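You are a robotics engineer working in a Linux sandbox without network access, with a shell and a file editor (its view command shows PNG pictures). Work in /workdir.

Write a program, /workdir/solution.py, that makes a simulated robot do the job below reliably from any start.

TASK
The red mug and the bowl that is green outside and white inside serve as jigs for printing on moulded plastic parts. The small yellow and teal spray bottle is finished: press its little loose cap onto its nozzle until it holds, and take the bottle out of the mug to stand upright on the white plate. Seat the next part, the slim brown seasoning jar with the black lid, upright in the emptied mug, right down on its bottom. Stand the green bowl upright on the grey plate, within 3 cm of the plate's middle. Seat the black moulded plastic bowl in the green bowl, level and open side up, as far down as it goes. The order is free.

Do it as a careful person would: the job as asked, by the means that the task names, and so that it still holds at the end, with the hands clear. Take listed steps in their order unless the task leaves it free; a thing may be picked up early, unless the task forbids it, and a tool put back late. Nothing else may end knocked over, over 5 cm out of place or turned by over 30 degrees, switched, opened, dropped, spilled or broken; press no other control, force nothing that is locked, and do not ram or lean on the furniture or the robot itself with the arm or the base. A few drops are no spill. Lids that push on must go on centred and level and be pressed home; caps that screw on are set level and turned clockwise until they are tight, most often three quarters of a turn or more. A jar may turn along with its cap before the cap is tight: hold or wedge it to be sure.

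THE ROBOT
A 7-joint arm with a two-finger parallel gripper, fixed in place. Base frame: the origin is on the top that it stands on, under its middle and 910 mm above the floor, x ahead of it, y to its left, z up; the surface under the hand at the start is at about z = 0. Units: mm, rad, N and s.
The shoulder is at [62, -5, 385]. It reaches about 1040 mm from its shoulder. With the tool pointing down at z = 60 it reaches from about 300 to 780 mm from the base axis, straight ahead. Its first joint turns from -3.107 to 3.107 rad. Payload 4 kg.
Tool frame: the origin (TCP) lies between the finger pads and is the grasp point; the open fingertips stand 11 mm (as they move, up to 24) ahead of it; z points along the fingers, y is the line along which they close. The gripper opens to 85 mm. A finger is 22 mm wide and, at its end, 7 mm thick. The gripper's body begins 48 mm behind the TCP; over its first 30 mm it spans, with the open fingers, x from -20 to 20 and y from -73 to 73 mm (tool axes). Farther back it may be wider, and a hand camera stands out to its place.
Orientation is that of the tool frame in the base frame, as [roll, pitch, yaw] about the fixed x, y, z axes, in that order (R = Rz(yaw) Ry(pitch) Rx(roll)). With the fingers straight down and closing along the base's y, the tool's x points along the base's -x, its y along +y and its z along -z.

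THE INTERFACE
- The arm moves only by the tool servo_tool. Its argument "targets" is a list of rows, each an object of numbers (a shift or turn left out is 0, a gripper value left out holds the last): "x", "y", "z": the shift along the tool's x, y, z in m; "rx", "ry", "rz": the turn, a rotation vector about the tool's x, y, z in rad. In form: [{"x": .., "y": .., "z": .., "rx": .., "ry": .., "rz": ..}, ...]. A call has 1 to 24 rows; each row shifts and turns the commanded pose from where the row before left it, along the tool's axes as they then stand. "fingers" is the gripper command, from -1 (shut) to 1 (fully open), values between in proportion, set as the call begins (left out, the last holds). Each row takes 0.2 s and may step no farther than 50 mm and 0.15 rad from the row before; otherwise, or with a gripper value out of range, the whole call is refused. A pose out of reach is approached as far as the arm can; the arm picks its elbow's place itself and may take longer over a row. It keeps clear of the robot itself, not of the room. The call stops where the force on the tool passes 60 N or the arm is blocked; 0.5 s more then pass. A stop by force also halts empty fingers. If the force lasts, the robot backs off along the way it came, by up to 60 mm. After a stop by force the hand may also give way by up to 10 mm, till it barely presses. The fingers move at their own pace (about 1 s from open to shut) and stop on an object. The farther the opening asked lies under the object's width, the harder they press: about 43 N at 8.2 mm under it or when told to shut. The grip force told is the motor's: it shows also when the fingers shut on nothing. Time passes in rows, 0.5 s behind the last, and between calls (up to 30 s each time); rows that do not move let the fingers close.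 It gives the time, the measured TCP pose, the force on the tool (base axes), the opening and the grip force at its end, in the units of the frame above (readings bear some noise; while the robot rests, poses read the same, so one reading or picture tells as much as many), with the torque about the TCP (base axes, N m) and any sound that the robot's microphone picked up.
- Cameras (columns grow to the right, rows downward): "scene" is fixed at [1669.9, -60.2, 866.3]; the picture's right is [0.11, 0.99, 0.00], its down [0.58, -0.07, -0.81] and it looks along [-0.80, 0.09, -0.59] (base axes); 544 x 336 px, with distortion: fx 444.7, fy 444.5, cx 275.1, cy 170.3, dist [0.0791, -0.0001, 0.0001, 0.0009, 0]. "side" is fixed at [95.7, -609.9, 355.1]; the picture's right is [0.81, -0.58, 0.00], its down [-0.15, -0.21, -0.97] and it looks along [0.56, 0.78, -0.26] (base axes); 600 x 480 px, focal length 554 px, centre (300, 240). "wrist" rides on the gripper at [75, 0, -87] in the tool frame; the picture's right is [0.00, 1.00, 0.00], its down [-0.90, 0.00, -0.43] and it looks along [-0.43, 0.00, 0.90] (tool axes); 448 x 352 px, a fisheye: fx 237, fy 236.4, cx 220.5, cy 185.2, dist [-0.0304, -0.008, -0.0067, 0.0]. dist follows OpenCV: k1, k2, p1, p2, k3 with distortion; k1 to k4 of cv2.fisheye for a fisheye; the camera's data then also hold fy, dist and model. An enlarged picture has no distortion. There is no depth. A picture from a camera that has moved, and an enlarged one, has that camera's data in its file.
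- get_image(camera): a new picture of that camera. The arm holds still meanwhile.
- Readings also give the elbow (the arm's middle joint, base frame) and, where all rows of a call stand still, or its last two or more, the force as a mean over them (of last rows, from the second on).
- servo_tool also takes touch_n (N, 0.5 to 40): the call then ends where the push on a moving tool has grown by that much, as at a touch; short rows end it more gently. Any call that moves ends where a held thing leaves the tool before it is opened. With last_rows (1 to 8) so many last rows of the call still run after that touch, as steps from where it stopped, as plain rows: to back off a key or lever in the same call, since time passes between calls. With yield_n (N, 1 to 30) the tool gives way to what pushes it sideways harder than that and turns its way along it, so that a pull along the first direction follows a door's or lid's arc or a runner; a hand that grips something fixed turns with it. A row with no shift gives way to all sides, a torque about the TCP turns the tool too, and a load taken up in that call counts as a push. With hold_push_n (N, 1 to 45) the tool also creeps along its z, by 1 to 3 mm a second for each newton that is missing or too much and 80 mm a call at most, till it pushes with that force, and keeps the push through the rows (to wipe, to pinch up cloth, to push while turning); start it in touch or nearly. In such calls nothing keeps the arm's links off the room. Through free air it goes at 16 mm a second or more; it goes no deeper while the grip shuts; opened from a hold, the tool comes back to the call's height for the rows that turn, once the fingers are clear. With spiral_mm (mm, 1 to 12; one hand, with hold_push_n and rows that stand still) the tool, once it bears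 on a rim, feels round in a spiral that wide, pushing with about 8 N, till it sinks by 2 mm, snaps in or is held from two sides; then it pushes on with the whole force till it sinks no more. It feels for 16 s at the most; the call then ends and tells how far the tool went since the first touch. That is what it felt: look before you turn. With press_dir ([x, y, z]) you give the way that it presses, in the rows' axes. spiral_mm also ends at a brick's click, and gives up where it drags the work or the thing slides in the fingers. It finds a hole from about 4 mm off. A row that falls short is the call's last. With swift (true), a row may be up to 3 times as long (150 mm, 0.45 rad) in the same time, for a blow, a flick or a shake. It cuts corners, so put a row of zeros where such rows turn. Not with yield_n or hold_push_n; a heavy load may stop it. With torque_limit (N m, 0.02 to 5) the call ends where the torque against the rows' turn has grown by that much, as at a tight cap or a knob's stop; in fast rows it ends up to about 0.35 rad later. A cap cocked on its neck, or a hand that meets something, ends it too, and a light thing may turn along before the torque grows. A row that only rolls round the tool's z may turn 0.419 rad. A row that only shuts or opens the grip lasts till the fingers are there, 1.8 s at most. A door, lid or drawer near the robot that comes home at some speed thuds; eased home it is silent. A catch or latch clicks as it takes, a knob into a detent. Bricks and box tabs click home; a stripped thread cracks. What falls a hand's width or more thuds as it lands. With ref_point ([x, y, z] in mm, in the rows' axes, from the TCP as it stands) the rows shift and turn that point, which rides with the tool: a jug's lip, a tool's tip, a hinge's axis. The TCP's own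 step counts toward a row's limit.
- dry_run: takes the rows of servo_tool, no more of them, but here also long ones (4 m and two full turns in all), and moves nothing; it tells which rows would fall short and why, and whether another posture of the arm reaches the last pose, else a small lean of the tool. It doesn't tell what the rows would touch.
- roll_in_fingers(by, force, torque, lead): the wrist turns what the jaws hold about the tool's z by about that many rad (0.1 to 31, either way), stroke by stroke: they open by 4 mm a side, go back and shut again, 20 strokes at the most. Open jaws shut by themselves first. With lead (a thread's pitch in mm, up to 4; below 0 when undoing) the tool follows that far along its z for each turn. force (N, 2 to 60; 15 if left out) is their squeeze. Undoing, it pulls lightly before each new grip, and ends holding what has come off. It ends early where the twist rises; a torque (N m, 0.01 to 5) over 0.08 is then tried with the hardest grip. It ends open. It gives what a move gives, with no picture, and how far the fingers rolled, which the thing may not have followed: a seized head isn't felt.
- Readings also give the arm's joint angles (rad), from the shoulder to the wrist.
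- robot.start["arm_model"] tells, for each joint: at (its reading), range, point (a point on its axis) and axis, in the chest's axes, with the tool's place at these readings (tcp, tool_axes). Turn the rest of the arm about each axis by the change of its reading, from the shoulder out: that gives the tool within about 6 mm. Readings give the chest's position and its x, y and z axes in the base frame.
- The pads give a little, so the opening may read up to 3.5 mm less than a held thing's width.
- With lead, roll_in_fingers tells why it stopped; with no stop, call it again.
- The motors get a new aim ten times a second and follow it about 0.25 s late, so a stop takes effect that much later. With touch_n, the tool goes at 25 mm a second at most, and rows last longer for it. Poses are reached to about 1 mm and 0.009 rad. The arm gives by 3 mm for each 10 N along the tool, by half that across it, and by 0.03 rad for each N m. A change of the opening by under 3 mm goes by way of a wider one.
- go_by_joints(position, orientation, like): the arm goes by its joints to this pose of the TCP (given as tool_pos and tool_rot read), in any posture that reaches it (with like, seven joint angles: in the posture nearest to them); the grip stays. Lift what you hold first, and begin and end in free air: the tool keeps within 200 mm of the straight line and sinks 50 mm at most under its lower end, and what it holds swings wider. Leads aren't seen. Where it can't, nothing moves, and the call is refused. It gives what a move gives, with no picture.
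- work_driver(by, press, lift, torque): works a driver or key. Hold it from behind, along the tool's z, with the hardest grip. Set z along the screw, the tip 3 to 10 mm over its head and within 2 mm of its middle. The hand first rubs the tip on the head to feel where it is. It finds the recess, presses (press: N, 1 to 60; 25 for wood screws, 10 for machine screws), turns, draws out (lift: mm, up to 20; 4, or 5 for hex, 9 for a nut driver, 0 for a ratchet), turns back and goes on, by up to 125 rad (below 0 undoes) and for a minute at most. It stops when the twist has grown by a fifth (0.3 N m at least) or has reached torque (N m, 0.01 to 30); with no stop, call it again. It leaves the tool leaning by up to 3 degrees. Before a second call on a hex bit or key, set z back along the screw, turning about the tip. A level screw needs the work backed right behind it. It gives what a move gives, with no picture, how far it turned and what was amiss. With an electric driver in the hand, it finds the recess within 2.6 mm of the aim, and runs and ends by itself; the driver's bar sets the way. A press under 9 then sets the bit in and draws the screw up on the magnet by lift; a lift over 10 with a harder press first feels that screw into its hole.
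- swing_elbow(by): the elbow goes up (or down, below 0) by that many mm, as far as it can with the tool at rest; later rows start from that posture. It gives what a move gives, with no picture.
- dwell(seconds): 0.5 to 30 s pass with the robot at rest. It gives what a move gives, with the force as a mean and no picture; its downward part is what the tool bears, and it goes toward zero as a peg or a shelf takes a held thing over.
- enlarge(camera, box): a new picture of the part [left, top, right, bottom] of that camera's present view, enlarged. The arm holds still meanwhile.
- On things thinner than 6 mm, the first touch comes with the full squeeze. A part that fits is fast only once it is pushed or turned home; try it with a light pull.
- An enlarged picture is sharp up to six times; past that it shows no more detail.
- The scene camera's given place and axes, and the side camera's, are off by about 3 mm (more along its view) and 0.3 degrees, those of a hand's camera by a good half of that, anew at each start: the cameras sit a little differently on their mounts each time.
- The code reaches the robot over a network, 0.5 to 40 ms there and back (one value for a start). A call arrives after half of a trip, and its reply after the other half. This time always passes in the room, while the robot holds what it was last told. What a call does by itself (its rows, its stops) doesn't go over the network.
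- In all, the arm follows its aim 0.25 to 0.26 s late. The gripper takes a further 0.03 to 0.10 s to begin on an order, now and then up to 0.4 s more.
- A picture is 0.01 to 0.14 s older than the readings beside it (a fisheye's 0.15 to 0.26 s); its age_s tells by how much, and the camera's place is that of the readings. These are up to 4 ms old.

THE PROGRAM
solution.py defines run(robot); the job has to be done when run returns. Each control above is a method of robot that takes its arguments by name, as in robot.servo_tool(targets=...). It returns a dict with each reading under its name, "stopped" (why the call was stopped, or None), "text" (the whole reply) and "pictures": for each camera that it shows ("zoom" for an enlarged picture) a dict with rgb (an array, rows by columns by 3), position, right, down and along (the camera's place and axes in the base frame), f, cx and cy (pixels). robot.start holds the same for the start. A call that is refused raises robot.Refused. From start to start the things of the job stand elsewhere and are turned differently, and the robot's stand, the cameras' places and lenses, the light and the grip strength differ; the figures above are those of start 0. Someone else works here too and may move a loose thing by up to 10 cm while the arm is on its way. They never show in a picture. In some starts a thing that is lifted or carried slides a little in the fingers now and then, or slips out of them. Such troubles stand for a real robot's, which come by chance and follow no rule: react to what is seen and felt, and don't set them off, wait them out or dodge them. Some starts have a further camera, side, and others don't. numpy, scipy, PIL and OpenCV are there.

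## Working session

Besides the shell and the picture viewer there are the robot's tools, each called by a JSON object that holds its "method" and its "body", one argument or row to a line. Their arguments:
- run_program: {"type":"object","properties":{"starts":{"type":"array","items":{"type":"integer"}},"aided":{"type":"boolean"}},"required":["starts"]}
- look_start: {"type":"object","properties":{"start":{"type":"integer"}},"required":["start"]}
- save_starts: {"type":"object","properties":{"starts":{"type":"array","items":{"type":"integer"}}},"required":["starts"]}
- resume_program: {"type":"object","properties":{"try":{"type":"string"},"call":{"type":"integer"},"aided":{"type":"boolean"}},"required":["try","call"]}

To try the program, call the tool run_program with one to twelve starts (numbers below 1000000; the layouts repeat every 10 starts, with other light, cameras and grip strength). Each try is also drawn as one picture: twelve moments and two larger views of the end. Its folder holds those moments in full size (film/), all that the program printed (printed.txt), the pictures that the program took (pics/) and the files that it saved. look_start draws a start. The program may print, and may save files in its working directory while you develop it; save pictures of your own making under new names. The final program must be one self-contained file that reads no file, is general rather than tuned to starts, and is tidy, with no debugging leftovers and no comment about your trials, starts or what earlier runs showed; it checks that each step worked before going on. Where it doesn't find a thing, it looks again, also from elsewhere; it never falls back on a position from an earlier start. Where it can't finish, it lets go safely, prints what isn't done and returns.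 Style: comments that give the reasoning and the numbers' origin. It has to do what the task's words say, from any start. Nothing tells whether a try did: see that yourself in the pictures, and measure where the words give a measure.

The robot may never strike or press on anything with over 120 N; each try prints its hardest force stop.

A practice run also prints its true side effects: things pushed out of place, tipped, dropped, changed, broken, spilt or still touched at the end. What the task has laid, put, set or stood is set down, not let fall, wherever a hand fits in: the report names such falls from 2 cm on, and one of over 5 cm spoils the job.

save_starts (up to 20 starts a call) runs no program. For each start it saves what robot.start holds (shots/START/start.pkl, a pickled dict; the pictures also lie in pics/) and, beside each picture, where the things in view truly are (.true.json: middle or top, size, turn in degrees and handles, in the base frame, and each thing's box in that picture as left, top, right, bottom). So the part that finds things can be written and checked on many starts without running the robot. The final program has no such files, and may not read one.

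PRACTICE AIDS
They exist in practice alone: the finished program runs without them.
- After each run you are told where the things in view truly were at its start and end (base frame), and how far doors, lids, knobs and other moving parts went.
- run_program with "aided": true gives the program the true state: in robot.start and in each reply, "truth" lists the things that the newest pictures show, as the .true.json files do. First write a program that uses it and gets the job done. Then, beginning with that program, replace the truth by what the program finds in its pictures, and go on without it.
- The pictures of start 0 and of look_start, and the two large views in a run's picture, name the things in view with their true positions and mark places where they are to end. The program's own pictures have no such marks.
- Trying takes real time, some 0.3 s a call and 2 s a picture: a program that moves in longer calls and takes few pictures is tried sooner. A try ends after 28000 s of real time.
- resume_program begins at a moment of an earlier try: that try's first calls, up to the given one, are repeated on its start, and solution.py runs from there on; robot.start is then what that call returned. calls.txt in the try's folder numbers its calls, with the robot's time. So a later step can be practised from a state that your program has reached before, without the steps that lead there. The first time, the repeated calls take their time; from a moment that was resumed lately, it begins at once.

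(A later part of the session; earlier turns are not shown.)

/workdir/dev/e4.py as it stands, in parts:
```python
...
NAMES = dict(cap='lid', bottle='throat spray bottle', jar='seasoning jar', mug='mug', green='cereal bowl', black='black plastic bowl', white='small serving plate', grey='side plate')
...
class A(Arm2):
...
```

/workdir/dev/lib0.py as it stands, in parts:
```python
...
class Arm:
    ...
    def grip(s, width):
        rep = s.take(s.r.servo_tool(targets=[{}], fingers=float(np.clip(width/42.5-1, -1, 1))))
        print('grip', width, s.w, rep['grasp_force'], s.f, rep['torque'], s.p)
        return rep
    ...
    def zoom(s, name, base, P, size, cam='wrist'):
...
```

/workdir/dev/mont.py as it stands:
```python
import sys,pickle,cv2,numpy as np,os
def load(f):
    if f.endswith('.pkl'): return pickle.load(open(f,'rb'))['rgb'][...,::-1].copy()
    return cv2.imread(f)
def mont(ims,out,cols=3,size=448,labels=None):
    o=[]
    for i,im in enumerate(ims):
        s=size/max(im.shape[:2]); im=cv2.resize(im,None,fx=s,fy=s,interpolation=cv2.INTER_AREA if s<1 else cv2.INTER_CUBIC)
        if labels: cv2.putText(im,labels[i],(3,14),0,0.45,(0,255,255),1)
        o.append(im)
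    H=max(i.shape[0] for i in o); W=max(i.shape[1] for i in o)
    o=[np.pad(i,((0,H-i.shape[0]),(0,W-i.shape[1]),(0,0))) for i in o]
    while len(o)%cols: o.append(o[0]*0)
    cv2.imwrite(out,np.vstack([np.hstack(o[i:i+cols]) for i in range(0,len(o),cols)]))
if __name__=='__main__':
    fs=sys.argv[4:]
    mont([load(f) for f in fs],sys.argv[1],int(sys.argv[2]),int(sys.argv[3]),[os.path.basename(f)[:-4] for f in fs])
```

{"method": "run_program", "body": {
  "starts": [20,21,23,24,25,26,27,28],
  "aided": true
}}

```text
start 20: the program ran to its end; ended at 104 s after 104 calls; force stops 0; side effects: none; picture: runs/007_start20/film.png
truly, at the start (base frame, mm): throat spray bottle middle [680.0, -70.0, 83.0], turned 0.0 degrees; small serving plate middle [464.0, -74.0, 13.0], turned 4.0 degrees; seasoning jar middle [582.0, 88.0, 63.0], turned 87.0 degrees; mug middle [680.0, -88.0, 48.0], turned -90.0 degrees; cereal bowl middle [850.0, 150.0, 34.0], turned 0.0 degrees; side plate middle [840.0, -40.0, 10.0], turned 0.0 degrees; black plastic bowl middle [712.0, 257.0, 30.0], turned 0.0 degrees; seasoning jar flip lid middle [582.0, 88.0, 130.0], turned to -0.0 degrees (shut 0.0, open 150.0)
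truly, at the end (base frame, mm): throat spray bottle middle [465.0, -74.0, 82.0], turned 0.0 degrees; small serving plate middle [464.0, -74.0, 13.0], turned 4.0 degrees; seasoning jar middle [684.0, -70.0, 70.0], turned 87.0 degrees; mug middle [680.0, -88.0, 48.0], turned -90.0 degrees; cereal bowl middle [846.0, -40.0, 40.0], turned -43.0 degrees; side plate middle [840.0, -40.0, 10.0], turned 0.0 degrees; black plastic bowl middle [845.0, -39.0, 64.0], turned -43.0 degrees; lid middle [465.0, -74.0, 167.0], turned -30.0 degrees; seasoning jar flip lid middle [685.0, -70.0, 137.0], turned to 0.0 degrees (shut 0.0, open 150.0); spinach leaf middle [340.0, 263.0, 8.0], turned 90.0 degrees; clear salad tub middle [310.0, 267.0, 43.0], turned 95.0 degrees; spinach leaf middle [278.0, 196.0, 9.0], turned 21.0 degrees; bag of shredded cheese middle [494.0, 388.0, 54.0]; crumpled clear bag middle [628.0, 387.0, 41.0]
truly, parts that move: seasoning jar flip lid turns from 0 (shut) to 150 (open) degrees: -0 at the start, -0 to -0 on the way, 0 at the end; salt canister spout turns from 0 (shut) to 60 (open) degrees: -0 at the start, -0 to -0 on the way, -0 at the end; egg carton lid turns from 0 (shut) to 165 (open) degrees: 6.9 at the start, 6.9 to 6.9 on the way, 6.9 at the end
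 -11.8 159. ] err [-1.3 -4.1 -2.4] rot [ 0.    -0.017 -0.001] F [-0.7  0.7 -0.5] w 5.0   inhand [ 2. 60. 59.] tilt 4
   !!! MOVED cereal bowl [840.0, -39.0, 40.0] [846.0, -40.0, 40.0] 0 t 96.8 tool [776.  -13.1 103.7]
move [775.5 -11.8  89. ] err [ 0.5 -1.3 14.7] rot [-0.002 -0.018  0.001] F [1.1 0.1 0.4] w 5.0 stopped in row 2: the force on the tool changed by as much as was aske  inhand [ 3. 60. 58.] tilt 3
grip 30 30.1 0.1 [-0.7 -0.5 -0.3] [0.02, 0.03, 0.03] [776.  -13.1 103.6]
move [762.9  -7.6 156.8] err [-2.2  1.2 -0.6] rot [-0.001 -0.011  0.001] F [ 0.   0.4 -0.8] w 30.1   
move [762.9  -7.6 215. ] err [-3.1  1.5  1.6] rot [-0.    -0.014  0.001] F [-0.2  0.4 -0.9] w 30.1   
move [700. 100. 300.] err [-2.4  0.7 -1.8] rot [ 0.003 -0.015 -0.002] F [ 0.6  0.3 -0.1] w 30.1   
move [520.  80. 330.] err [-3.   1.  -3.2] rot [ 0.003 -0.016  0.002] F [-0.2  0.4  0.1] w 30.1   
END [('cap', 0), ('bottle', 0), ('jar', 0), ('mug', 0), ('green', 0), ('black', 3), ('white', 0), ('grey', 0)]

start 21: the program ran to its end; ended at 103 s after 104 calls; force stops 0; side effects: none; picture: runs/007_start21/film.png
truly, at the start (base frame, mm): throat spray bottle middle [680.0, -20.0, 83.0], turned 0.0 degrees; small serving plate middle [499.0, -11.0, 13.0], turned -99.0 degrees; seasoning jar middle [528.0, 200.0, 63.0], turned -132.0 degrees; mug middle [680.0, -38.0, 48.0], turned -90.0 degrees; cereal bowl middle [850.0, 200.0, 34.0], turned 0.0 degrees; side plate middle [840.0, 10.0, 10.0], turned 0.0 degrees; black plastic bowl middle [712.0, 307.0, 30.0], turned 0.0 degrees; seasoning jar flip lid middle [528.0, 200.0, 130.0], turned to -0.0 degrees (shut 0.0, open 150.0); clear salad tub middle [310.0, 317.0, 43.0], turned 95.0 degrees; spinach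 leaf middle [340.0, 313.0, 8.0], turned 90.0 degrees; spinach leaf middle [278.0, 246.0, 9.0], turned 21.0 degrees; spinach leaf middle [288.0, 398.0, 9.0], turned 160.0 degrees; bag of shredded cheese middle [494.0, 438.0, 54.0]; short pepper oil bottle middle [319.0, 606.0, 126.0], turned 50.0 degrees; tall pepper oil bottle middle [304.0, 686.0, 173.0], turned 50.0 degrees
truly, at the end (base frame, mm): throat spray bottle middle [494.0, -10.0, 82.0], turned 0.0 degrees; small serving plate middle [499.0, -11.0, 13.0], turned -99.0 degrees; seasoning jar middle [678.0, -20.0, 70.0], turned -87.0 degrees; mug middle [680.0, -38.0, 48.0], turned -90.0 degrees; cereal bowl middle [847.0, 4.0, 40.0], turned -43.0 degrees; side plate middle [840.0, 10.0, 10.0], turned 0.0 degrees; black plastic bowl middle [845.0, 4.0, 64.0], turned -44.0 degrees; lid middle [494.0, -10.0, 166.0], turned 29.0 degrees; seasoning jar flip lid middle [678.0, -20.0, 137.0], turned to -0.0 degrees (shut 0.0, open 150.0); spinach leaf middle [278.0, 246.0, 9.0], turned 21.0 degrees; spinach leaf middle [340.0, 313.0, 8.0], turned 90.0 degrees; clear salad tub middle [310.0, 317.0, 43.0], turned 95.0 degrees
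truly, parts that move: seasoning jar flip lid turns from 0 (shut) to 150 (open) degrees: -0 at the start, -0 to 0.1 on the way, -0 at the end; salt canister spout turns from 0 (shut) to 60 (open) degrees: -0 at the start, -0 to -0 on the way, -0 at the end; egg carton lid turns from 0 (shut) to 165 (open) degrees: 6.9 at the start, 6.9 to 6.9 on the way, 6.9 at the end
   31.3 159. ] err [-0.2 -2.8 -0.4] rot [-0.005 -0.002 -0.002] F [-0.7  0.8  0.1] w 5.3   inhand [-0. 59. 58.] tilt 4
   !!! MOVED cereal bowl [841.0, 8.0, 40.0] [847.0, 4.0, 40.0] 0 t 96.0 tool [776.3  28.  103.7]
move [775.   31.3  89. ] err [ 1.3 -3.3 14.7] rot [-0.005 -0.008  0.002] F [-1.2 -0.1  1. ] w 5.3 stopped in row 2: the force on the tool changed by as much as was aske  inhand [ 0. 60. 58.] tilt 3
grip 30 29.7 0.1 [-0.4  0.3 -0.4] [-0.02, -0.07, -0.05] [775.6  27.8 103.5]
move [762.9  32.7 156.8] err [-2.7  2.1 -2.1] rot [-0.003 -0.001  0.002] F [-0.1 -0.9 -0.3] w 29.7   
move [762.9  32.7 215. ] err [-1.8  2.  -3. ] rot [-0.003  0.001  0.002] F [-0.4 -1.5 -0.5] w 29.7   
move [700. 100. 300.] err [-0.8  3.7 -0.2] rot [-0.004  0.002  0.001] F [0.5 0.7 0.3] w 29.7   
move [520.  80. 330.] err [-0.5  5.5  1.1] rot [-0.001 -0.002 -0.   ] F [-0.5 -0.7  1.3] w 29.7   
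END [('cap', 0), ('bottle', 0), ('jar', 0), ('mug', 0), ('green', 0), ('black', 4), ('white', 0), ('grey', 0)]

start 23: the program ran to its end; ended at 102 s after 104 calls; force stops 0; side effects: none; picture: runs/007_start23/film.png
truly, at the start (base frame, mm): throat spray bottle middle [680.0, -70.0, 83.0], turned 0.0 degrees; small serving plate middle [475.0, -20.0, 13.0], turned -91.0 degrees; seasoning jar middle [542.0, 189.0, 63.0], turned -143.0 degrees; mug middle [680.0, -88.0, 48.0], turned -90.0 degrees; cereal bowl middle [850.0, 150.0, 34.0], turned 0.0 degrees; side plate middle [849.0, -79.0, 10.0], turned 90.0 degrees; black plastic bowl middle [712.0, 257.0, 30.0], turned 0.0 degrees; seasoning jar flip lid middle [542.0, 189.0, 130.0], turned to -0.0 degrees (shut 0.0, open 150.0); lid middle [670.0, 50.0, 16.0], turned 0.0 degrees; spinach leaf middle [278.0, 196.0, 9.0], turned 21.0 degrees; spinach leaf middle [340.0, 263.0, 8.0], turned 90.0 degrees; clear salad tub middle [310.0, 267.0, 43.0], turned 95.0 degrees
truly, at the end (base frame, mm): throat spray bottle middle [474.0, -20.0, 82.0], turned 0.0 degrees; small serving plate middle [475.0, -20.0, 13.0], turned -91.0 degrees; seasoning jar middle [680.0, -70.0, 70.0], turned -99.0 degrees; mug middle [680.0, -88.0, 48.0], turned -90.0 degrees; cereal bowl middle [855.0, -79.0, 40.0], turned -46.0 degrees; side plate middle [849.0, -79.0, 10.0], turned 90.0 degrees; black plastic bowl middle [854.0, -78.0, 64.0], turned -55.0 degrees; lid middle [481.0, -20.0, 170.0], turned 29.0 degrees; seasoning jar flip lid middle [680.0, -70.0, 137.0], turned to -0.0 degrees (shut 0.0, open 150.0); spinach leaf middle [340.0, 263.0, 8.0], turned 90.0 degrees; clear salad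 tub middle [310.0, 267.0, 43.0], turned 95.0 degrees; bag of shredded cheese middle [494.0, 388.0, 54.0]; spinach leaf middle [278.0, 196.0, 9.0], turned 21.0 degrees; crumpled clear bag middle [628.0, 387.0, 41.0]
truly, parts that move: seasoning jar flip lid turns from 0 (shut) to 150 (open) degrees: -0 at the start, -0 to 0.1 on the way, -0 at the end; salt canister spout turns from 0 (shut) to 60 (open) degrees: -0 at the start, -0 to -0 on the way, -0 at the end; egg carton lid turns from 0 (shut) to 165 (open) degrees: 6.9 at the start, 6.9 to 6.9 on the way, 6.9 at the end
[792.1 -37.2 159. ] err [0.7 0.1 2.5] rot [-0.002 -0.003  0.004] F [-0.5 -0.3  1. ] w 4.7   inhand [ 2. 59. 63.] tilt 4
   !!! MOVED cereal bowl [849.0, -78.0, 40.0] [855.0, -79.0, 40.0] 0 t 95.1 tool [792.6 -37.  108.3]
move [792.1 -37.2  89. ] err [ 0.5  0.2 19.3] rot [-0.003 -0.    -0.002] F [-1.7 -0.1  0.5] w 4.7 stopped in row 2: the force on the tool changed by as much as was aske  inhand [ 3. 60. 62.] tilt 3
grip 30 29.9 0.0 [ 0.4  0.2 -0.1] [-0.04, -0.03, 0.06] [792.6 -37.  108.2]
move [781.  -28.7 161.4] err [0.6 0.2 1.5] rot [-0.002 -0.003 -0.002] F [-0.2  1.3  0.9] w 29.9   
move [781.  -28.7 215. ] err [ 0.1  1.  -0.1] rot [-0.003 -0.    -0.002] F [0.5 0.2 0.4] w 29.9   
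move [700. 100. 300.] err [-0.2 -0.3  0. ] rot [ 0.003 -0.    -0.001] F [0.1 0.7 0.1] w 29.9   
move [520.  80. 330.] err [ 0.1  0.  -0.8] rot [-0.001 -0.001 -0.001] F [-0.1 -0.3  0. ] w 29.9   
END [('cap', 27), ('bottle', 0), ('jar', 0), ('mug', 0), ('green', 0), ('black', 3), ('white', 0), ('grey', 0)]

start 24: the program ran to its end; ended at 111 s after 104 calls; force stops 0; side effects: none; picture: runs/007_start24/film.png
truly, at the start (base frame, mm): throat spray bottle middle [630.0, -20.0, 83.0], turned 0.0 degrees; small serving plate middle [452.0, -18.0, 13.0], turned -180.0 degrees; seasoning jar middle [500.0, 175.0, 63.0], turned -167.0 degrees; mug middle [630.0, -38.0, 48.0], turned -90.0 degrees; cereal bowl middle [800.0, 200.0, 34.0], turned 0.0 degrees; side plate middle [790.0, 10.0, 10.0], turned 0.0 degrees; black plastic bowl middle [662.0, 307.0, 30.0], turned 0.0 degrees; seasoning jar flip lid middle [500.0, 175.0, 130.0], turned to -0.0 degrees (shut 0.0, open 150.0); lid middle [620.0, 100.0, 16.0], turned 0.0 degrees
truly, at the end (base frame, mm): throat spray bottle middle [452.0, 0.0, 82.0], turned -2.0 degrees; small serving plate middle [452.0, -18.0, 13.0], turned -180.0 degrees; seasoning jar middle [631.0, -20.0, 70.0], turned -92.0 degrees; mug middle [630.0, -38.0, 48.0], turned -90.0 degrees; cereal bowl middle [794.0, 8.0, 40.0], turned -43.0 degrees; side plate middle [790.0, 10.0, 10.0], turned 0.0 degrees; black plastic bowl middle [792.0, 8.0, 64.0], turned -49.0 degrees; lid middle [452.0, 0.0, 166.0], turned 28.0 degrees; seasoning jar flip lid middle [631.0, -20.0, 137.0], turned to -0.0 degrees (shut 0.0, open 150.0); salt canister spout middle [830.0, 329.0, 137.0], turned to -0.0 degrees (shut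 0.0, open 60.0)
truly, parts that move: seasoning jar flip lid turns from 0 (shut) to 150 (open) degrees: -0 at the start, -0 to 0.1 on the way, -0 at the end; salt canister spout turns from 0 (shut) to 60 (open) degrees: -0 at the start, -0 to -0 on the way, -0 at the end; egg carton lid turns from 0 (shut) to 165 (open) degrees: 6.9 at the start, 6.9 to 6.9 on the way, 6.9 at the end
  34.8 159. ] err [ 5.4 -3.6 -4.4] rot [ 0.002  0.    -0.001] F [-0.3  0.9 -0.5] w 5.3   inhand [-2. 59. 59.] tilt 5
   !!! MOVED cereal bowl [785.0, 12.0, 40.0] [794.0, 8.0, 40.0] 0 t 103.3 tool [724.3  33.6 104.4]
move [718.8  34.8  89. ] err [ 5.5 -1.2 15.4] rot [-0.001 -0.002  0.001] F [-1.   0.2  0.4] w 5.3 stopped in row 2: the force on the tool changed by as much as was aske  inhand [-2. 59. 58.] tilt 4
grip 30 30.3 0.0 [-0.1  0.2  0.8] [0.02, -0.01, -0.03] [724.1  32.1 103.6]
move [710.8  38.2 157.5] err [-2.2 -2.5  2.3] rot [ 0.001 -0.002  0.001] F [0.5 0.4 1. ] w 30.3   
move [710.8  38.2 215. ] err [-1.6 -2.   3.5] rot [-0.001 -0.002  0.001] F [ 0.5  0.2 -1. ] w 30.3   
move [700. 100. 300.] err [-0.9 -1.9  2.3] rot [ 0.002 -0.001 -0.003] F [ 0.4 -1.8 -0.7] w 30.3   
move [520.  80. 330.] err [-4.4 -2.4  3.2] rot [-0.    -0.002 -0.003] F [-0.5 -1.2  0.2] w 30.3   
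END [('cap', 0), ('bottle', 0), ('jar', 0), ('mug', 0), ('green', 0), ('black', 4), ('white', 0), ('grey', 0)]

start 25: the program ran to its end; ended at 107 s after 104 calls; force stops 0; side effects: none; picture: runs/007_start25/film.png
truly, at the start (base frame, mm): throat spray bottle middle [680.0, -20.0, 83.0], turned 0.0 degrees; small serving plate middle [409.0, 10.0, 13.0], turned 73.0 degrees; seasoning jar middle [503.0, 263.0, 63.0], turned -59.0 degrees; mug middle [680.0, -38.0, 48.0], turned -90.0 degrees; cereal bowl middle [850.0, 200.0, 34.0], turned 0.0 degrees; side plate middle [840.0, 10.0, 10.0], turned 0.0 degrees; black plastic bowl middle [712.0, 307.0, 30.0], turned 0.0 degrees
truly, at the end (base frame, mm): throat spray bottle middle [412.0, 9.0, 82.0], turned 0.0 degrees; small serving plate middle [409.0, 10.0, 13.0], turned 73.0 degrees; seasoning jar middle [678.0, -19.0, 70.0], turned -87.0 degrees; mug middle [680.0, -38.0, 48.0], turned -90.0 degrees; cereal bowl middle [847.0, 7.0, 40.0], turned -46.0 degrees; side plate middle [840.0, 10.0, 10.0], turned 0.0 degrees; black plastic bowl middle [846.0, 7.0, 64.0], turned -43.0 degrees; lid middle [412.0, 9.0, 166.0], turned 30.0 degrees; seasoning jar flip lid middle [677.0, -19.0, 137.0], turned to -0.0 degrees (shut 0.0, open 150.0); spinach leaf middle [278.0, 246.0, 9.0], turned 21.0 degrees; spinach leaf middle [340.0, 313.0, 8.0], turned 90.0 degrees; clear salad tub middle [310.0, 317.0, 43.0], turned 95.0 degrees
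truly, parts that move: seasoning jar flip lid turns from 0 (shut) to 150 (open) degrees: -0 at the start, -0 to -0 on the way, -0 at the end; salt canister spout turns from 0 (shut) to 60 (open) degrees: -0 at the start, -0 to -0 on the way, -0 at the end; egg carton lid turns from 0 (shut) to 165 (open) degrees: 6.9 at the start, 6.9 to 6.9 on the way, 6.9 at the end
.2] rot [-0.001  0.002  0.002] F [-0.7  0.1 -0.7] w 5.2   inhand [ 0. 60. 59.] tilt 4
move [776.   30.4 159. ] err [ 0.2  0.3 -5.5] rot [-0.002 -0.001  0.001] F [ 1.  -0.8  0.3] w 5.2   inhand [ 1. 59. 59.] tilt 4
move [776.   30.4  89. ] err [ 0.3  0.4 16. ] rot [-0.004 -0.006 -0.001] F [ 0.  -0.5  0.6] w 5.2 stopped in row 2: the force on the tool changed by as much as was aske  inhand [ 1. 60. 59.] tilt 4
grip 30 30.2 0.0 [-0.4  0.3  0.3] [0.02, -0.04, 0.02] [775.5  30.7 104.7]
move [762.9  35.5 158.1] err [-0.8 -0.2  0.5] rot [-0.004  0.003  0.   ] F [-0.1  0.9 -0.7] w 30.2   
move [762.9  35.5 215. ] err [-0.8 -0.  -0.9] rot [-0.006  0.004  0.   ] F [ 0.5 -0.2 -1.8] w 30.2   
move [700. 100. 300.] err [ 0.2 -1.1  3.1] rot [ 0.002 -0.003 -0.002] F [ 0.2  0.1 -0.2] w 30.2   
move [520.  80. 330.] err [-1.5 -2.3  1.5] rot [ 0.002 -0.002 -0.003] F [-0.7  1.3  0.1] w 30.2   
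END [('cap', 0), ('bottle', 0), ('jar', 0), ('mug', 0), ('green', 0), ('black', 4), ('white', 0), ('grey', 0)]

start 26: the program ran to its end; ended at 103 s after 104 calls; force stops 0; side effects: none; picture: runs/007_start26/film.png
truly, at the start (base frame, mm): throat spray bottle middle [730.0, -20.0, 83.0], turned 0.0 degrees; small serving plate middle [361.0, 8.0, 13.0], turned -170.0 degrees; seasoning jar middle [542.0, 266.0, 63.0], turned -110.0 degrees; mug middle [730.0, -38.0, 48.0], turned -90.0 degrees; cereal bowl middle [900.0, 200.0, 34.0], turned 0.0 degrees; side plate middle [890.0, 10.0, 10.0], turned 0.0 degrees; black plastic bowl middle [716.0, 263.0, 30.0], turned 89.0 degrees; seasoning jar flip lid middle [542.0, 266.0, 130.0], turned to -0.0 degrees (shut 0.0, open 150.0); clear salad tub middle [360.0, 317.0, 43.0], turned 95.0 degrees; spinach leaf middle [390.0, 313.0, 8.0], turned 90.0 degrees; spinach leaf middle [328.0, 246.0, 9.0], turned 21.0 degrees; spinach leaf middle [338.0, 398.0, 9.0], turned 160.0 degrees; bag of shredded cheese middle [544.0, 438.0, 54.0]; short pepper oil bottle middle [369.0, 606.0, 126.0], turned 50.0 degrees; tall pepper oil bottle middle [354.0, 686.0, 173.0], turned 50.0 degrees; wide herb oil bottle middle [489.0, 659.0, 129.0], turned 50.0 degrees
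truly, at the end (base frame, mm): throat spray bottle middle [361.0, 7.0, 82.0], turned 0.0 degrees; small serving plate middle [361.0, 8.0, 13.0], turned -170.0 degrees; seasoning jar middle [730.0, -20.0, 70.0], turned -95.0 degrees; mug middle [730.0, -38.0, 48.0], turned -90.0 degrees; cereal bowl middle [890.0, 6.0, 40.0], turned -44.0 degrees; side plate middle [890.0, 10.0, 10.0], turned 0.0 degrees; black plastic bowl middle [889.0, 6.0, 64.0], turned 45.0 degrees; lid middle [361.0, 7.0, 166.0], turned 29.0 degrees; seasoning jar flip lid middle [730.0, -20.0, 137.0], turned to -0.0 degrees (shut 0.0, open 150.0); spinach leaf middle [328.0, 246.0, 9.0], turned 21.0 degrees; clear salad tub middle [360.0, 317.0, 43.0], turned 95.0 degrees; spinach leaf middle [390.0, 313.0, 8.0], turned 90.0 degrees
truly, parts that move: seasoning jar flip lid turns from 0 (shut) to 150 (open) degrees: -0 at the start, -0 to 0.1 on the way, -0 at the end; salt canister spout turns from 0 (shut) to 60 (open) degrees: -0 at the start, -0 to -0 on the way, -0 at the end
1.2 -1.  -0.8] rot [-0.     0.     0.003] F [0.3 0.2 0. ] w 3.0   inhand [-4. 59. 61.] tilt 4
move [820.9  34.1 159. ] err [-0.7  0.   1.2] rot [-0.001 -0.002 -0.001] F [-1.   0.3 -0.7] w 3.0   inhand [-4. 59. 61.] tilt 4
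move [820.9  34.1  89. ] err [ 0.4  0.  17.1] rot [-0.001 -0.004  0.001] F [-0.1  0.5  1.5] w 3.0 stopped in row 2: the force on the tool changed by as much as was aske  inhand [-4. 60. 60.] tilt 3
grip 30 30.1 0.0 [ 0.8  0.  -0.6] [-0.02, -0.03, 0.01] [821.3  34.1 106. ]
move [807.9  38.8 159.2] err [ 0.2  0.9 -1.1] rot [0.003 0.002 0.002] F [-0.1  0.5 -0.6] w 30.1   
move [807.9  38.8 215. ] err [ 0.1 -0.7 -1.8] rot [0.003 0.002 0.001] F [-0.6 -0.6 -1.2] w 30.1   
move [700. 100. 300.] err [-1.3 -0.6 -2.2] rot [ 0.005  0.004 -0.002] F [0.2 0.1 0.4] w 30.1   
move [520.  80. 330.] err [-2.2 -0.3  0. ] rot [ 0.003  0.001 -0.002] F [-0.9 -0.6 -0.1] w 30.1   
END [('cap', 0), ('bottle', 0), ('jar', 0), ('mug', 0), ('green', 0), ('black', 3), ('white', 0), ('grey', 0)]

start 27: the program ran to its end; ended at 102 s after 104 calls; force stops 0; side effects: none; picture: runs/007_start27/film.png
truly, at the start (base frame, mm): throat spray bottle middle [680.0, -20.0, 83.0], turned 0.0 degrees; small serving plate middle [442.0, 39.0, 13.0], turned 92.0 degrees; seasoning jar middle [536.0, 235.0, 63.0], turned -150.0 degrees; mug middle [680.0, -38.0, 48.0], turned -90.0 degrees; cereal bowl middle [850.0, 200.0, 34.0], turned 0.0 degrees; side plate middle [840.0, 10.0, 10.0], turned 0.0 degrees; black plastic bowl middle [712.0, 307.0, 30.0], turned 0.0 degrees; seasoning jar flip lid middle [536.0, 235.0, 130.0], turned to -0.0 degrees (shut 0.0, open 150.0); spinach leaf middle [278.0, 246.0, 9.0], turned 21.0 degrees; clear salad tub middle [310.0, 317.0, 43.0], turned 95.0 degrees; spinach leaf middle [340.0, 313.0, 8.0], turned 90.0 degrees; lid middle [670.0, 100.0, 16.0], turned 0.0 degrees; bag of shredded cheese middle [494.0, 438.0, 54.0]; spinach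 leaf middle [288.0, 398.0, 9.0], turned 160.0 degrees; crumpled clear bag middle [628.0, 437.0, 41.0]
truly, at the end (base frame, mm): throat spray bottle middle [441.0, 41.0, 82.0], turned -1.0 degrees; small serving plate middle [442.0, 39.0, 13.0], turned 92.0 degrees; seasoning jar middle [680.0, -21.0, 70.0], turned -90.0 degrees; mug middle [680.0, -38.0, 48.0], turned -90.0 degrees; cereal bowl middle [845.0, 9.0, 40.0], turned -39.0 degrees; side plate middle [840.0, 10.0, 10.0], turned 0.0 degrees; black plastic bowl middle [844.0, 10.0, 64.0], turned -44.0 degrees; lid middle [440.0, 41.0, 167.0], turned 27.0 degrees; seasoning jar flip lid middle [679.0, -21.0, 137.0], turned to -0.0 degrees (shut 0.0, open 150.0); spinach leaf middle [278.0, 246.0, 9.0], turned 21.0 degrees; spinach leaf middle [340.0, 313.0, 8.0], turned 90.0 degrees; clear salad tub middle [310.0, 317.0, 43.0], turned 95.0 degrees
truly, parts that move: seasoning jar flip lid turns from 0 (shut) to 150 (open) degrees: -0 at the start, -0 to -0 on the way, -0 at the end; salt canister spout turns from 0 (shut) to 60 (open) degrees: -0 at the start, -0 to -0 on the way, -0 at the end; egg carton lid turns from 0 (shut) to 165 (open) degrees: 6.9 at the start, 6.9 to 6.9 on the way, 6.9 at the end
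 -1.3] rot [-0.001  0.002  0.005] F [-0.4  0.   0.9] w 5.2   inhand [ 0. 60. 62.] tilt 4
move [775.9  33.1 159. ] err [-2.9  2.   3.4] rot [ 0.003  0.002 -0.003] F [-0.3  0.2  0.2] w 5.2   inhand [ 0. 60. 63.] tilt 4
move [775.9  33.1  89. ] err [-2.4  0.9 19.1] rot [-0.    -0.007 -0.001] F [ 0.8  0.6 -0.6] w 5.2 stopped in row 2: the force on the tool changed by as much as was aske  inhand [ 1. 60. 62.] tilt 3
grip 30 30.1 0.0 [-0.2 -1.1  0.2] [0.03, 0.03, -0.01] [773.5  34.1 108.1]
move [760.1  38.7 161.2] err [ 0.9 -2.6  0.3] rot [-0.005 -0.    -0.001] F [0.2 0.4 0.3] w 30.1   
move [760.1  38.7 215. ] err [ 0.8 -0.7 -0.1] rot [-0.005  0.002 -0.001] F [ 0.   0.2 -0.2] w 30.1   
move [700. 100. 300.] err [ 0.7 -1.4 -1.3] rot [ 0.003 -0.    -0.003] F [-0.1  0.5  1. ] w 30.1   
move [520.  80. 330.] err [ 4.1 -1.5 -1. ] rot [-0.    -0.003 -0.   ] F [-0.4  0.3  0.3] w 30.1   
END [('cap', 0), ('bottle', 0), ('jar', 0), ('mug', 0), ('green', 0), ('black', 4), ('white', 0), ('grey', 0)]

start 28: the program ran to its end; ended at 104 s after 104 calls; force stops 0; side effects: none; picture: runs/007_start28/film.png
truly, at the start (base frame, mm): throat spray bottle middle [680.0, -20.0, 83.0], turned 0.0 degrees; small serving plate middle [510.0, 10.0, 13.0], turned 0.0 degrees; seasoning jar middle [531.0, 176.0, 63.0], turned 128.0 degrees; mug middle [680.0, -38.0, 48.0], turned -90.0 degrees; cereal bowl middle [850.0, 200.0, 34.0], turned 0.0 degrees; side plate middle [840.0, 10.0, 10.0], turned 0.0 degrees; black plastic bowl middle [712.0, 307.0, 30.0], turned 0.0 degrees
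truly, at the end (base frame, mm): throat spray bottle middle [508.0, 10.0, 82.0], turned 0.0 degrees; small serving plate middle [510.0, 10.0, 13.0], turned 0.0 degrees; seasoning jar middle [681.0, -20.0, 70.0], turned 98.0 degrees; mug middle [680.0, -38.0, 48.0], turned -90.0 degrees; cereal bowl middle [845.0, 10.0, 40.0], turned -42.0 degrees; side plate middle [840.0, 10.0, 10.0], turned 0.0 degrees; black plastic bowl middle [843.0, 11.0, 64.0], turned -42.0 degrees; lid middle [512.0, 10.0, 170.0], turned 24.0 degrees; seasoning jar flip lid middle [682.0, -20.0, 137.0], turned to -0.0 degrees (shut 0.0, open 150.0); spinach leaf middle [278.0, 246.0, 9.0], turned 21.0 degrees; spinach leaf middle [340.0, 313.0, 8.0], turned 90.0 degrees; clear salad tub middle [310.0, 317.0, 43.0], turned 95.0 degrees
truly, parts that move: seasoning jar flip lid turns from 0 (shut) to 150 (open) degrees: -0 at the start, -0 to -0 on the way, -0 at the end; salt canister spout turns from 0 (shut) to 60 (open) degrees: -0 at the start, -0 to -0 on the way, -0 at the end; egg carton lid turns from 0 (shut) to 165 (open) degrees: 6.9 at the start, 6.9 to 6.9 on the way, 6.9 at the end
-1.9] rot [-0.005  0.006  0.001] F [ 0.5  0.1 -1.8] w 5.2   inhand [ 1. 60. 59.] tilt 5
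move [774.9  34.  159. ] err [-1.4  0.7 -2.8] rot [ 0.004 -0.003  0.003] F [-0.7  1.  -0.9] w 5.2   inhand [ 1. 60. 60.] tilt 4
move [774.9  34.   89. ] err [-0.8 -0.2 16.2] rot [-0.004 -0.006  0.003] F [0.8 0.  0.7] w 5.2 stopped in row 2: the force on the tool changed by as much as was aske  inhand [ 1. 60. 59.] tilt 4
grip 30 30.2 0.0 [-0.2 -0.2  0.6] [0.0, -0.01, -0.01] [773.1  33.8 105.3]
move [760.7  38.5 158.3] err [-1.8 -0.1 -0.6] rot [-0.004  0.004  0.003] F [ 0.2 -0.8 -1. ] w 30.2   
move [760.7  38.5 215. ] err [-0.5  0.6  0. ] rot [-0.005  0.002  0.003] F [-0.4 -0.2 -0.5] w 30.2   
move [700. 100. 300.] err [-0.8  0.6  0.9] rot [ 0.001  0.001 -0.003] F [ 1.  -0.1  0.6] w 30.2   
move [520.  80. 330.] err [-1.3  0.7  0.1] rot [ 0.002 -0.002  0.001] F [-0.5  0.2  0.3] w 30.2   
END [('cap', 17), ('bottle', 0), ('jar', 0), ('mug', 0), ('green', 0), ('black', 4), ('white', 0), ('grey', 0)]
```

```bash
cd /workdir; for d in runs/007*; do echo $d; grep -E "MOVED|END|Error" $d/printed.txt | cut -c1-200; done
```

```text
runs/007_start20
   !!! MOVED cereal bowl [840.0, -39.0, 40.0] [846.0, -40.0, 40.0] 0 t 96.8 tool [776.  -13.1 103.7]
END [('cap', 0), ('bottle', 0), ('jar', 0), ('mug', 0), ('green', 0), ('black', 3), ('white', 0), ('grey', 0)]
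runs/007_start21
   !!! MOVED black plastic bowl [712.0, 307.0, 30.0] [718.0, 310.0, 31.0] 1 t 88.9 tool [650.7 278.2  68. ]
   !!! MOVED cereal bowl [841.0, 8.0, 40.0] [847.0, 4.0, 40.0] 0 t 96.0 tool [776.3  28.  103.7]
END [('cap', 0), ('bottle', 0), ('jar', 0), ('mug', 0), ('green', 0), ('black', 4), ('white', 0), ('grey', 0)]
runs/007_start23
   !!! MOVED black plastic bowl [712.0, 257.0, 30.0] [719.0, 261.0, 30.0] 1 t 88.7 tool [649.  231.5  71.4]
   !!! MOVED cereal bowl [849.0, -78.0, 40.0] [855.0, -79.0, 40.0] 0 t 95.1 tool [792.6 -37.  108.3]
END [('cap', 27), ('bottle', 0), ('jar', 0), ('mug', 0), ('green', 0), ('black', 3), ('white', 0), ('grey', 0)]
runs/007_start24
   !!! MOVED black plastic bowl [662.0, 307.0, 30.0] [670.0, 307.0, 30.0] 1 t 96.9 tool [603.1 274.6  67.1]
   !!! MOVED cereal bowl [785.0, 12.0, 40.0] [794.0, 8.0, 40.0] 0 t 103.3 tool [724.3  33.6 104.4]
END [('cap', 0), ('bottle', 0), ('jar', 0), ('mug', 0), ('green', 0), ('black', 4), ('white', 0), ('grey', 0)]
runs/007_start25
END [('cap', 0), ('bottle', 0), ('jar', 0), ('mug', 0), ('green', 0), ('black', 4), ('white', 0), ('grey', 0)]
runs/007_start26
   !!! MOVED black plastic bowl [716.0, 263.0, 30.0] [723.0, 263.0, 30.0] 1 t 89.7 tool [652.3 238.   69.2]
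END [('cap', 0), ('bottle', 0), ('jar', 0), ('mug', 0), ('green', 0), ('black', 3), ('white', 0), ('grey', 0)]
runs/007_start27
   !!! MOVED cereal bowl [850.0, 200.0, 34.0] [852.0, 206.0, 34.0] 0 t 71.5 tool [779.5 188.4  68.5]
   !!! MOVED black plastic bowl [712.0, 307.0, 30.0] [718.0, 310.0, 30.0] 1 t 88.4 tool [649.9 277.6  71.1]
END [('cap', 0), ('bottle', 0), ('jar', 0), ('mug', 0), ('green', 0), ('black', 4), ('white', 0), ('grey', 0)]
runs/007_start28
END [('cap', 17), ('bottle', 0), ('jar', 0), ('mug', 0), ('green', 0), ('black', 4), ('white', 0), ('grey', 0)]
```

```bash
cd /workdir; for s in 23 28 24; do echo $s; sed -n '5,13p' runs/007_start$s/printed.txt | cut -c1-170; done; sed -n '17,25p' runs/007_start24/printed.txt | cut -c1-170
```

```text
23
move [670.  50.  90.] err [0.3 0.1 0.1] rot [-0.001  0.001  0.001] F [ 0.1 -0.8  0.1] w 50.3   
move [670.  50.  30.] err [-0.1  0.4 -0.2] rot [-0.001  0.001  0.001] F [ 0.6 -0.2 -1.8] w 50.3   
grip 0 24.0 41.7 [-0.3  0.   0.6] [-0.02, -0.01, -0.01] [669.9  50.4  30. ]
move [670.  50.  70.] err [-1.   0.5 -1. ] rot [-0.001  0.001  0.001] F [ 0.1 -0.6 -0.5] w 24.0   inhand [ 0.  0. 14.] tilt 0
move [670.  50. 225.] err [-0.2 -0.3  0.6] rot [-0.001  0.001  0.001] F [-0.7  0.9 -0.3] w 24.0   inhand [ 1.  0. 14.] tilt 0
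move [680. -70. 225.] err [ 0.2  0.  -0.6] rot [0.006 0.003 0.002] F [ 0.   0.  -0.3] w 24.0   inhand [ 1.  0. 13.] tilt 0
move [680. -70. 200.] err [0.6 0.1 0.7] rot [ 0.002  0.002 -0.   ] F [0.3 0.8 0.2] w 24.0   inhand [ 0.  0. 14.] tilt 0
move [680. -70. 170.] err [ 2.1 -0.1 19. ] rot [ 0.004  0.002 -0.002] F [ 0.8 -0.6  0.4] w 24.0 stopped in row 1: the force on the tool changed by as much as was aske  in
grip 50 50.1 0.0 [0.3 0.  0.6] [-0.04, 0.04, 0.01] [680.7 -70.  188.9]
28
move [670. 100.  90.] err [-0.1 -1.1  1.4] rot [-0.001  0.     0.004] F [0.2 0.9 1. ] w 50.4   
move [670. 100.  30.] err [-0.9 -0.3  0.7] rot [-0.001  0.     0.004] F [ 0.3 -0.4 -0.1] w 50.4   
grip 0 24.1 34.6 [1.5 0.5 0. ] [-0.01, -0.01, 0.02] [668.9  99.6  30.5]
move [670. 100.  70.] err [-0.2  0.   1. ] rot [-0.001  0.     0.004] F [ 0.4 -0.9 -0.5] w 24.1   inhand [ 1.  1. 14.] tilt 0
move [670. 100. 225.] err [-0.5  0.7 -0.2] rot [-0.     0.003  0.004] F [ 0.2  0.7 -1.5] w 24.1   inhand [ 1.  0. 14.] tilt 0
move [680. -20. 225.] err [-0.6  0.2  0. ] rot [ 0.002 -0.    -0.003] F [0.2 0.1 0.5] w 24.1   inhand [ 1.  0. 14.] tilt 0
move [680. -20. 200.] err [0.7 0.9 0.6] rot [-0.002 -0.002 -0.004] F [-0.2  0.   0.5] w 24.1   inhand [ 1. -0. 15.] tilt 0
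move [680. -20. 170.] err [ 1.   0.9 19.7] rot [-0.004 -0.009 -0.006] F [-0.1  0.4  0.1] w 24.1 stopped in row 1: the force on the tool changed by as much as was aske  in
grip 50 49.9 0.1 [-0.2  0.9 -0.6] [0.0, 0.02, -0.02] [680.3 -19.6 189.3]
24
move [620. 100.  90.] err [ 0.7 -0.8 -0.2] rot [ 0.001 -0.001 -0.003] F [ 0.  -0.5  0.9] w 50.4   
move [620. 100.  30.] err [-0.5 -0.6 -1.2] rot [ 0.001 -0.001 -0.002] F [ 0.3 -0.6  0.6] w 50.4   
grip 0 23.6 27.6 [ 0.   0.9 -0.9] [-0.02, -0.03, 0.0] [619.5  99.5  28.9]
move [620. 100.  70.] err [ 0.6  0.6 -1.9] rot [ 0.001 -0.001 -0.002] F [-0.5 -0.8  0.8] w 23.6   inhand [ 0. -1. 13.] tilt 0
move [620. 100. 225.] err [ 2.3  1.9 -1.6] rot [ 0.001 -0.001 -0.002] F [-0.5 -0.6 -0.2] w 23.6   inhand [-0.  0. 13.] tilt 0
move [630. -20. 225.] err [ 1.1  0.8 -0.4] rot [ 0.002 -0.    -0.002] F [-0.8 -0.5  0. ] w 23.6   inhand [-0. -0. 13.] tilt 0
move [630. -20. 200.] err [ 0.3 -1.3 -0.4] rot [ 0.002 -0.002 -0.002] F [ 0.5 -1.1 -0.1] w 23.6   inhand [-0. -0. 13.] tilt 0
move [630. -20. 170.] err [ 1.1 -0.6  8.6] rot [ 0.004 -0.003  0.   ] F [-2.5  1.  15.4] w 23.6  ['heard: snap'] inhand [-0.  0. 12.] tilt 0
grip 50 49.7 0.1 [-0.4  0.2  0. ] [0.01, 0.01, -0.03] [630.8 -20.5 178.5]
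move [630. -20. 220.] err [ 0.6 -0.9  0.2] rot [ 0.002 -0.003  0.   ] F [-0.5  0.5  0. ] w 60.0   
move [630. -20. 156.] err [ 0.1 -2.7 -2.3] rot [ 0.002 -0.002  0.   ] F [-0.3 -0.7 -1.1] w 60.0   
grip 0 30.8 27.7 [-0.8 -0.5  1.3] [0.0, 0.01, -0.01] [630.3 -22.8 154.7]
move [630. -20. 266.] err [ 1.6 -1.3  0.1] rot [ 0.002  0.002 -0.   ] F [ 0.9 -0.2 -2.1] w 30.8   inhand [-0. -1. 71.] tilt 1
move [452. -18. 266.] err [-0.1  1.1  1. ] rot [ 0.002 -0.001  0.   ] F [ 0.2 -0.5 -1.6] w 30.8   inhand [-1. -1. 71.] tilt 1
move [452. -18. 180.] err [-0.4  1.5 -1.3] rot [0.002 0.002 0.001] F [-0.1  0.1 -1. ] w 30.8   inhand [-0. -1. 72.] tilt 1
move [452. -18. 140.] err [ 0.2  1.6 13.8] rot [0.002 0.002 0.001] F [0.2 0.3 0.4] w 30.8 stopped in row 1: the force on the tool changed by as much as was aske  inhand [
grip 60 60.0 0.3 [0.  0.1 0.6] [0.03, -0.04, 0.0] [452.4 -16.3 152.7]
move [452.2 -16.4 233.8] err [-1.6  0.2  0.6] rot [0.002 0.    0.001] F [0.3 0.  0.8] w 60.0   
```

```bash
cd /workdir; sed -n '22,28p' runs/007_start24/printed.txt | cut -c1-230; python3 - <<'EOF'
import pickle,glob
for f in sorted(glob.glob('runs/007_start24/*.pkl'))[10:22]:
    p=pickle.load(open(f,'rb')); t=p['truth']['throat spray bottle']; print(f[17:],p['tool_p'],t['centre'],t['tilt'],t['foot_top_z'],t['yaw'])
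EOF
grep -n "" runs/007_start24/calls.txt | sed -n '34,44p'; ls runs/007_start24/*.pkl | xargs -n1 basename | tr '\n' ' '
```

```text
move [452. -18. 180.] err [-0.4  1.5 -1.3] rot [0.002 0.002 0.001] F [-0.1  0.1 -1. ] w 30.8   inhand [-0. -1. 72.] tilt 1
move [452. -18. 140.] err [ 0.2  1.6 13.8] rot [0.002 0.002 0.001] F [0.2 0.3 0.4] w 30.8 stopped in row 1: the force on the tool changed by as much as was aske  inhand [-0. -1. 71.] tilt 1
grip 60 60.0 0.3 [0.  0.1 0.6] [0.03, -0.04, 0.0] [452.4 -16.3 152.7]
move [452.2 -16.4 233.8] err [-1.6  0.2  0.6] rot [0.002 0.    0.001] F [0.3 0.  0.8] w 60.0   
move [452.2 -16.4 240. ] err [-0.2 -1.6  0.7] rot [0.002 0.002 0.001] F [-0.1  0.3  0.1] w 60.0   
move [500. 175. 240.] err [1.1 0.1 1.9] rot [ 0.    -0.002 -0.   ] F [-0.5  0.1 -0.2] w 84.7   
move [500. 175. 180.] err [ 1.1 -0.2  1.7] rot [-0.  0. -0.] F [-0.1 -0.5 -0.6] w 84.7   
09_bottle_near.pkl [630.6 -20.9 220.2] [630.0, -20.0, 83.0] 0 [7.0, 159.0] 0.0
09_bottle_z.pkl [630.6 -20.9 220.2] [630.0, -20.0, 83.0] 0 [7.0, 159.0] 0.0
10_bottle_held.pkl [631.6 -21.3 266.1] [631.0, -20.0, 195.0] 1 [118.0, 272.0] 0.0
11_white.pkl [451.9 -16.9 267. ] [451.0, -16.0, 196.0] 1 [119.0, 272.0] 0.0
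12_white.pkl [451.6 -16.5 178.7] [451.0, -15.0, 107.0] 1 [31.0, 184.0] 0.0
13_bottle_set.pkl [450.6 -16.2 234.4] [452.0, 0.0, 82.0] 0 [6.0, 158.0] -2.0
14_jar_far.pkl [501.1 175.1 241.9] [452.0, 0.0, 82.0] 0 [6.0, 158.0] -2.0
15_jar_near.pkl [501.1 174.8 181.7] [452.0, 0.0, 82.0] 0 [6.0, 158.0] -2.0
15_jar_z.pkl [501.1 174.8 181.7] [452.0, 0.0, 82.0] 0 [6.0, 158.0] -2.0
16_jar_held.pkl [499.7 174.8 157.4] [452.0, 0.0, 82.0] 0 [6.0, 158.0] -2.0
17_mug.pkl [559.  -19.8 248.9] [452.0, 0.0, 82.0] 0 [6.0, 158.0] -2.0
18_mug.pkl [631.1 -21.4 226.5] [452.0, 0.0, 82.0] 0 [6.0, 158.0] -2.0
34:34 39.1 s get_image
35:35 40.5 s servo_tool
36:36 40.5 s get_image
37:37 41.6 s servo_tool
38:38 41.6 s get_image
39:39 43.4 s servo_tool
40:40 44.6 s servo_tool
41:41 45.5 s servo_tool
42:42 45.5 s get_image
43:43 46.3 s servo_tool
44:44 48.9 s servo_tool
01_survey.pkl 02_survey.pkl 03_cap_far.pkl 04_cap_near.pkl 04_cap_z.pkl 05_cap_held.pkl 06_nozzle.pkl 06_nozzle_z.pkl 07_capped.pkl 08_bottle_far.pkl 09_bottle_near.pkl 09_bottle_z.pkl 10_bottle_held.pkl 11_white.pkl 12_white.pkl 13_bottle_set.pkl 14_jar_far.pkl 15_jar_near.pkl 15_jar_z.pkl 16_jar_held.pkl 17_mug.pkl 18_mug.pkl 19_jar_set.pkl 20_green_far.pkl 20_green_z.pkl 21_green_near.pkl 22_green_held.pkl 22_green_held_z.pkl 23_grey.pkl 24_green_set.pkl 24_green_set_z.pkl 25_black_far.pkl 25_black_z.pkl 26_black_near.pkl 27_black_held.pkl 27_black_held_z.pkl 28_green.pkl 29_black_set.pkl 29_black_set_z.pkl 30_end.pkl 31_end.pkl 
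```

```bash
cd /workdir/dev; sed '/^def run/,$d' e4.py > e4base.py; cat > e5.py <<'EOF'
def run(robot):
    a = A(robot); a.held = NAMES['bottle']
    print(a.p, a.T[a.held])
    side = robot.get_image(camera='side')['pictures']['side']
    a.zoom('s', side, a.p-Z*20, 120, 'side')
    for w in (34, 38, 44, 52, 60):
        a.grip(w); print(a.T[a.held])
        if w in (38, 60): a.zoom('s%d'%w, side, a.p-Z*20, 120, 'side')
EOF
cat lib0.py e4base.py e5.py > ../solution.py
```

```text
(no output)
```

{"method": "resume_program", "body": {
  "try": "runs/007_start24",
  "call": 39,
  "aided": true
}}

```text
start 24: the program ran to its end; ended at 46 s after 9 calls; force stops 0; side effects: none; picture: runs/008_start24/film.png
truly, at the start (base frame, mm): throat spray bottle middle [630.0, -20.0, 83.0], turned 0.0 degrees; small serving plate middle [452.0, -18.0, 13.0], turned -180.0 degrees; seasoning jar middle [500.0, 175.0, 63.0], turned -167.0 degrees; mug middle [630.0, -38.0, 48.0], turned -90.0 degrees; cereal bowl middle [800.0, 200.0, 34.0], turned 0.0 degrees; side plate middle [790.0, 10.0, 10.0], turned 0.0 degrees; black plastic bowl middle [662.0, 307.0, 30.0], turned 0.0 degrees; seasoning jar flip lid middle [500.0, 175.0, 130.0], turned to -0.0 degrees (shut 0.0, open 150.0); lid middle [620.0, 100.0, 16.0], turned 0.0 degrees
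truly, at the end (base frame, mm): throat spray bottle middle [630.0, -20.0, 83.0], turned 0.0 degrees; small serving plate middle [452.0, -18.0, 13.0], turned -180.0 degrees; seasoning jar middle [500.0, 175.0, 63.0], turned -167.0 degrees; mug middle [630.0, -38.0, 48.0], turned -90.0 degrees; cereal bowl middle [800.0, 200.0, 34.0], turned 0.0 degrees; side plate middle [790.0, 10.0, 10.0], turned 0.0 degrees; black plastic bowl middle [662.0, 307.0, 30.0], turned 0.0 degrees; lid middle [452.0, -18.0, 22.0], turned 25.0 degrees; seasoning jar flip lid middle [500.0, 175.0, 130.0], turned to -0.0 degrees (shut 0.0, open 150.0); spinach leaf middle [228.0, 246.0, 9.0], turned 21.0 degrees; spinach leaf middle [290.0, 313.0, 8.0], turned 90.0 degrees; clear salad tub middle [260.0, 317.0, 43.0], turned 95.0 degrees
truly, parts that move: seasoning jar flip lid turns from 0 (shut) to 150 (open) degrees: -0 at the start, -0 to -0 on the way, -0 at the end; salt canister spout turns from 0 (shut) to 60 (open) degrees: -0 at the start, -0 to -0 on the way, -0 at the end
[451.9 -16.4 155.7] {'name': 'throat spray bottle', 'centre': [630.0, -20.0, 83.0], 'size': [48.0, 48.0, 152.0], 'yaw': 0.0, 'tilt': 0, 'foot_top_z': [7.0, 159.0]}
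grip 34 33.2 0.0 [ 0.1  1.  -0.6] [-0.01, -0.02, -0.02] [451.8 -16.4 155.7]
{'name': 'throat spray bottle', 'centre': [630.0, -20.0, 83.0], 'size': [48.0, 48.0, 152.0], 'yaw': 0.0, 'tilt': 0, 'foot_top_z': [7.0, 159.0]}
grip 38 37.8 0.1 [0.2 0.  0.5] [-0.02, -0.03, 0.03] [451.8 -16.4 155.6]
{'name': 'throat spray bottle', 'centre': [630.0, -20.0, 83.0], 'size': [48.0, 48.0, 152.0], 'yaw': 0.0, 'tilt': 0, 'foot_top_z': [7.0, 159.0]}
grip 44 43.5 0.0 [-0.1 -0.2  0.1] [-0.03, -0.01, 0.0] [451.8 -16.4 155.6]
{'name': 'throat spray bottle', 'centre': [630.0, -20.0, 83.0], 'size': [48.0, 48.0, 152.0], 'yaw': 0.0, 'tilt': 0, 'foot_top_z': [7.0, 159.0]}
grip 52 51.7 0.1 [-0.2 -0.1 -0.2] [0.01, 0.04, 0.01] [451.8 -16.4 155.6]
{'name': 'throat spray bottle', 'centre': [630.0, -20.0, 83.0], 'size': [48.0, 48.0, 152.0], 'yaw': 0.0, 'tilt': 0, 'foot_top_z': [7.0, 159.0]}
grip 60 59.7 0.0 [ 0.3 -0.4 -0.4] [-0.01, -0.03, 0.02] [451.8 -16.4 155.5]
{'name': 'throat spray bottle', 'centre': [630.0, -20.0, 83.0], 'size': [48.0, 48.0, 152.0], 'yaw': 0.0, 'tilt': 0, 'foot_top_z': [7.0, 159.0]}
```

```bash
cd /workdir
fs=""; for n in 01_survey 04_cap_z 06_nozzle_z 15_jar_z 17_mug; do for s in 20 23 24 25 26 27; do fs="$fs runs/007_start$s/$n.pkl"; done; done; python3 dev/mont.py pics/a.png 6 300 $fs
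```

```text
(no output)
```

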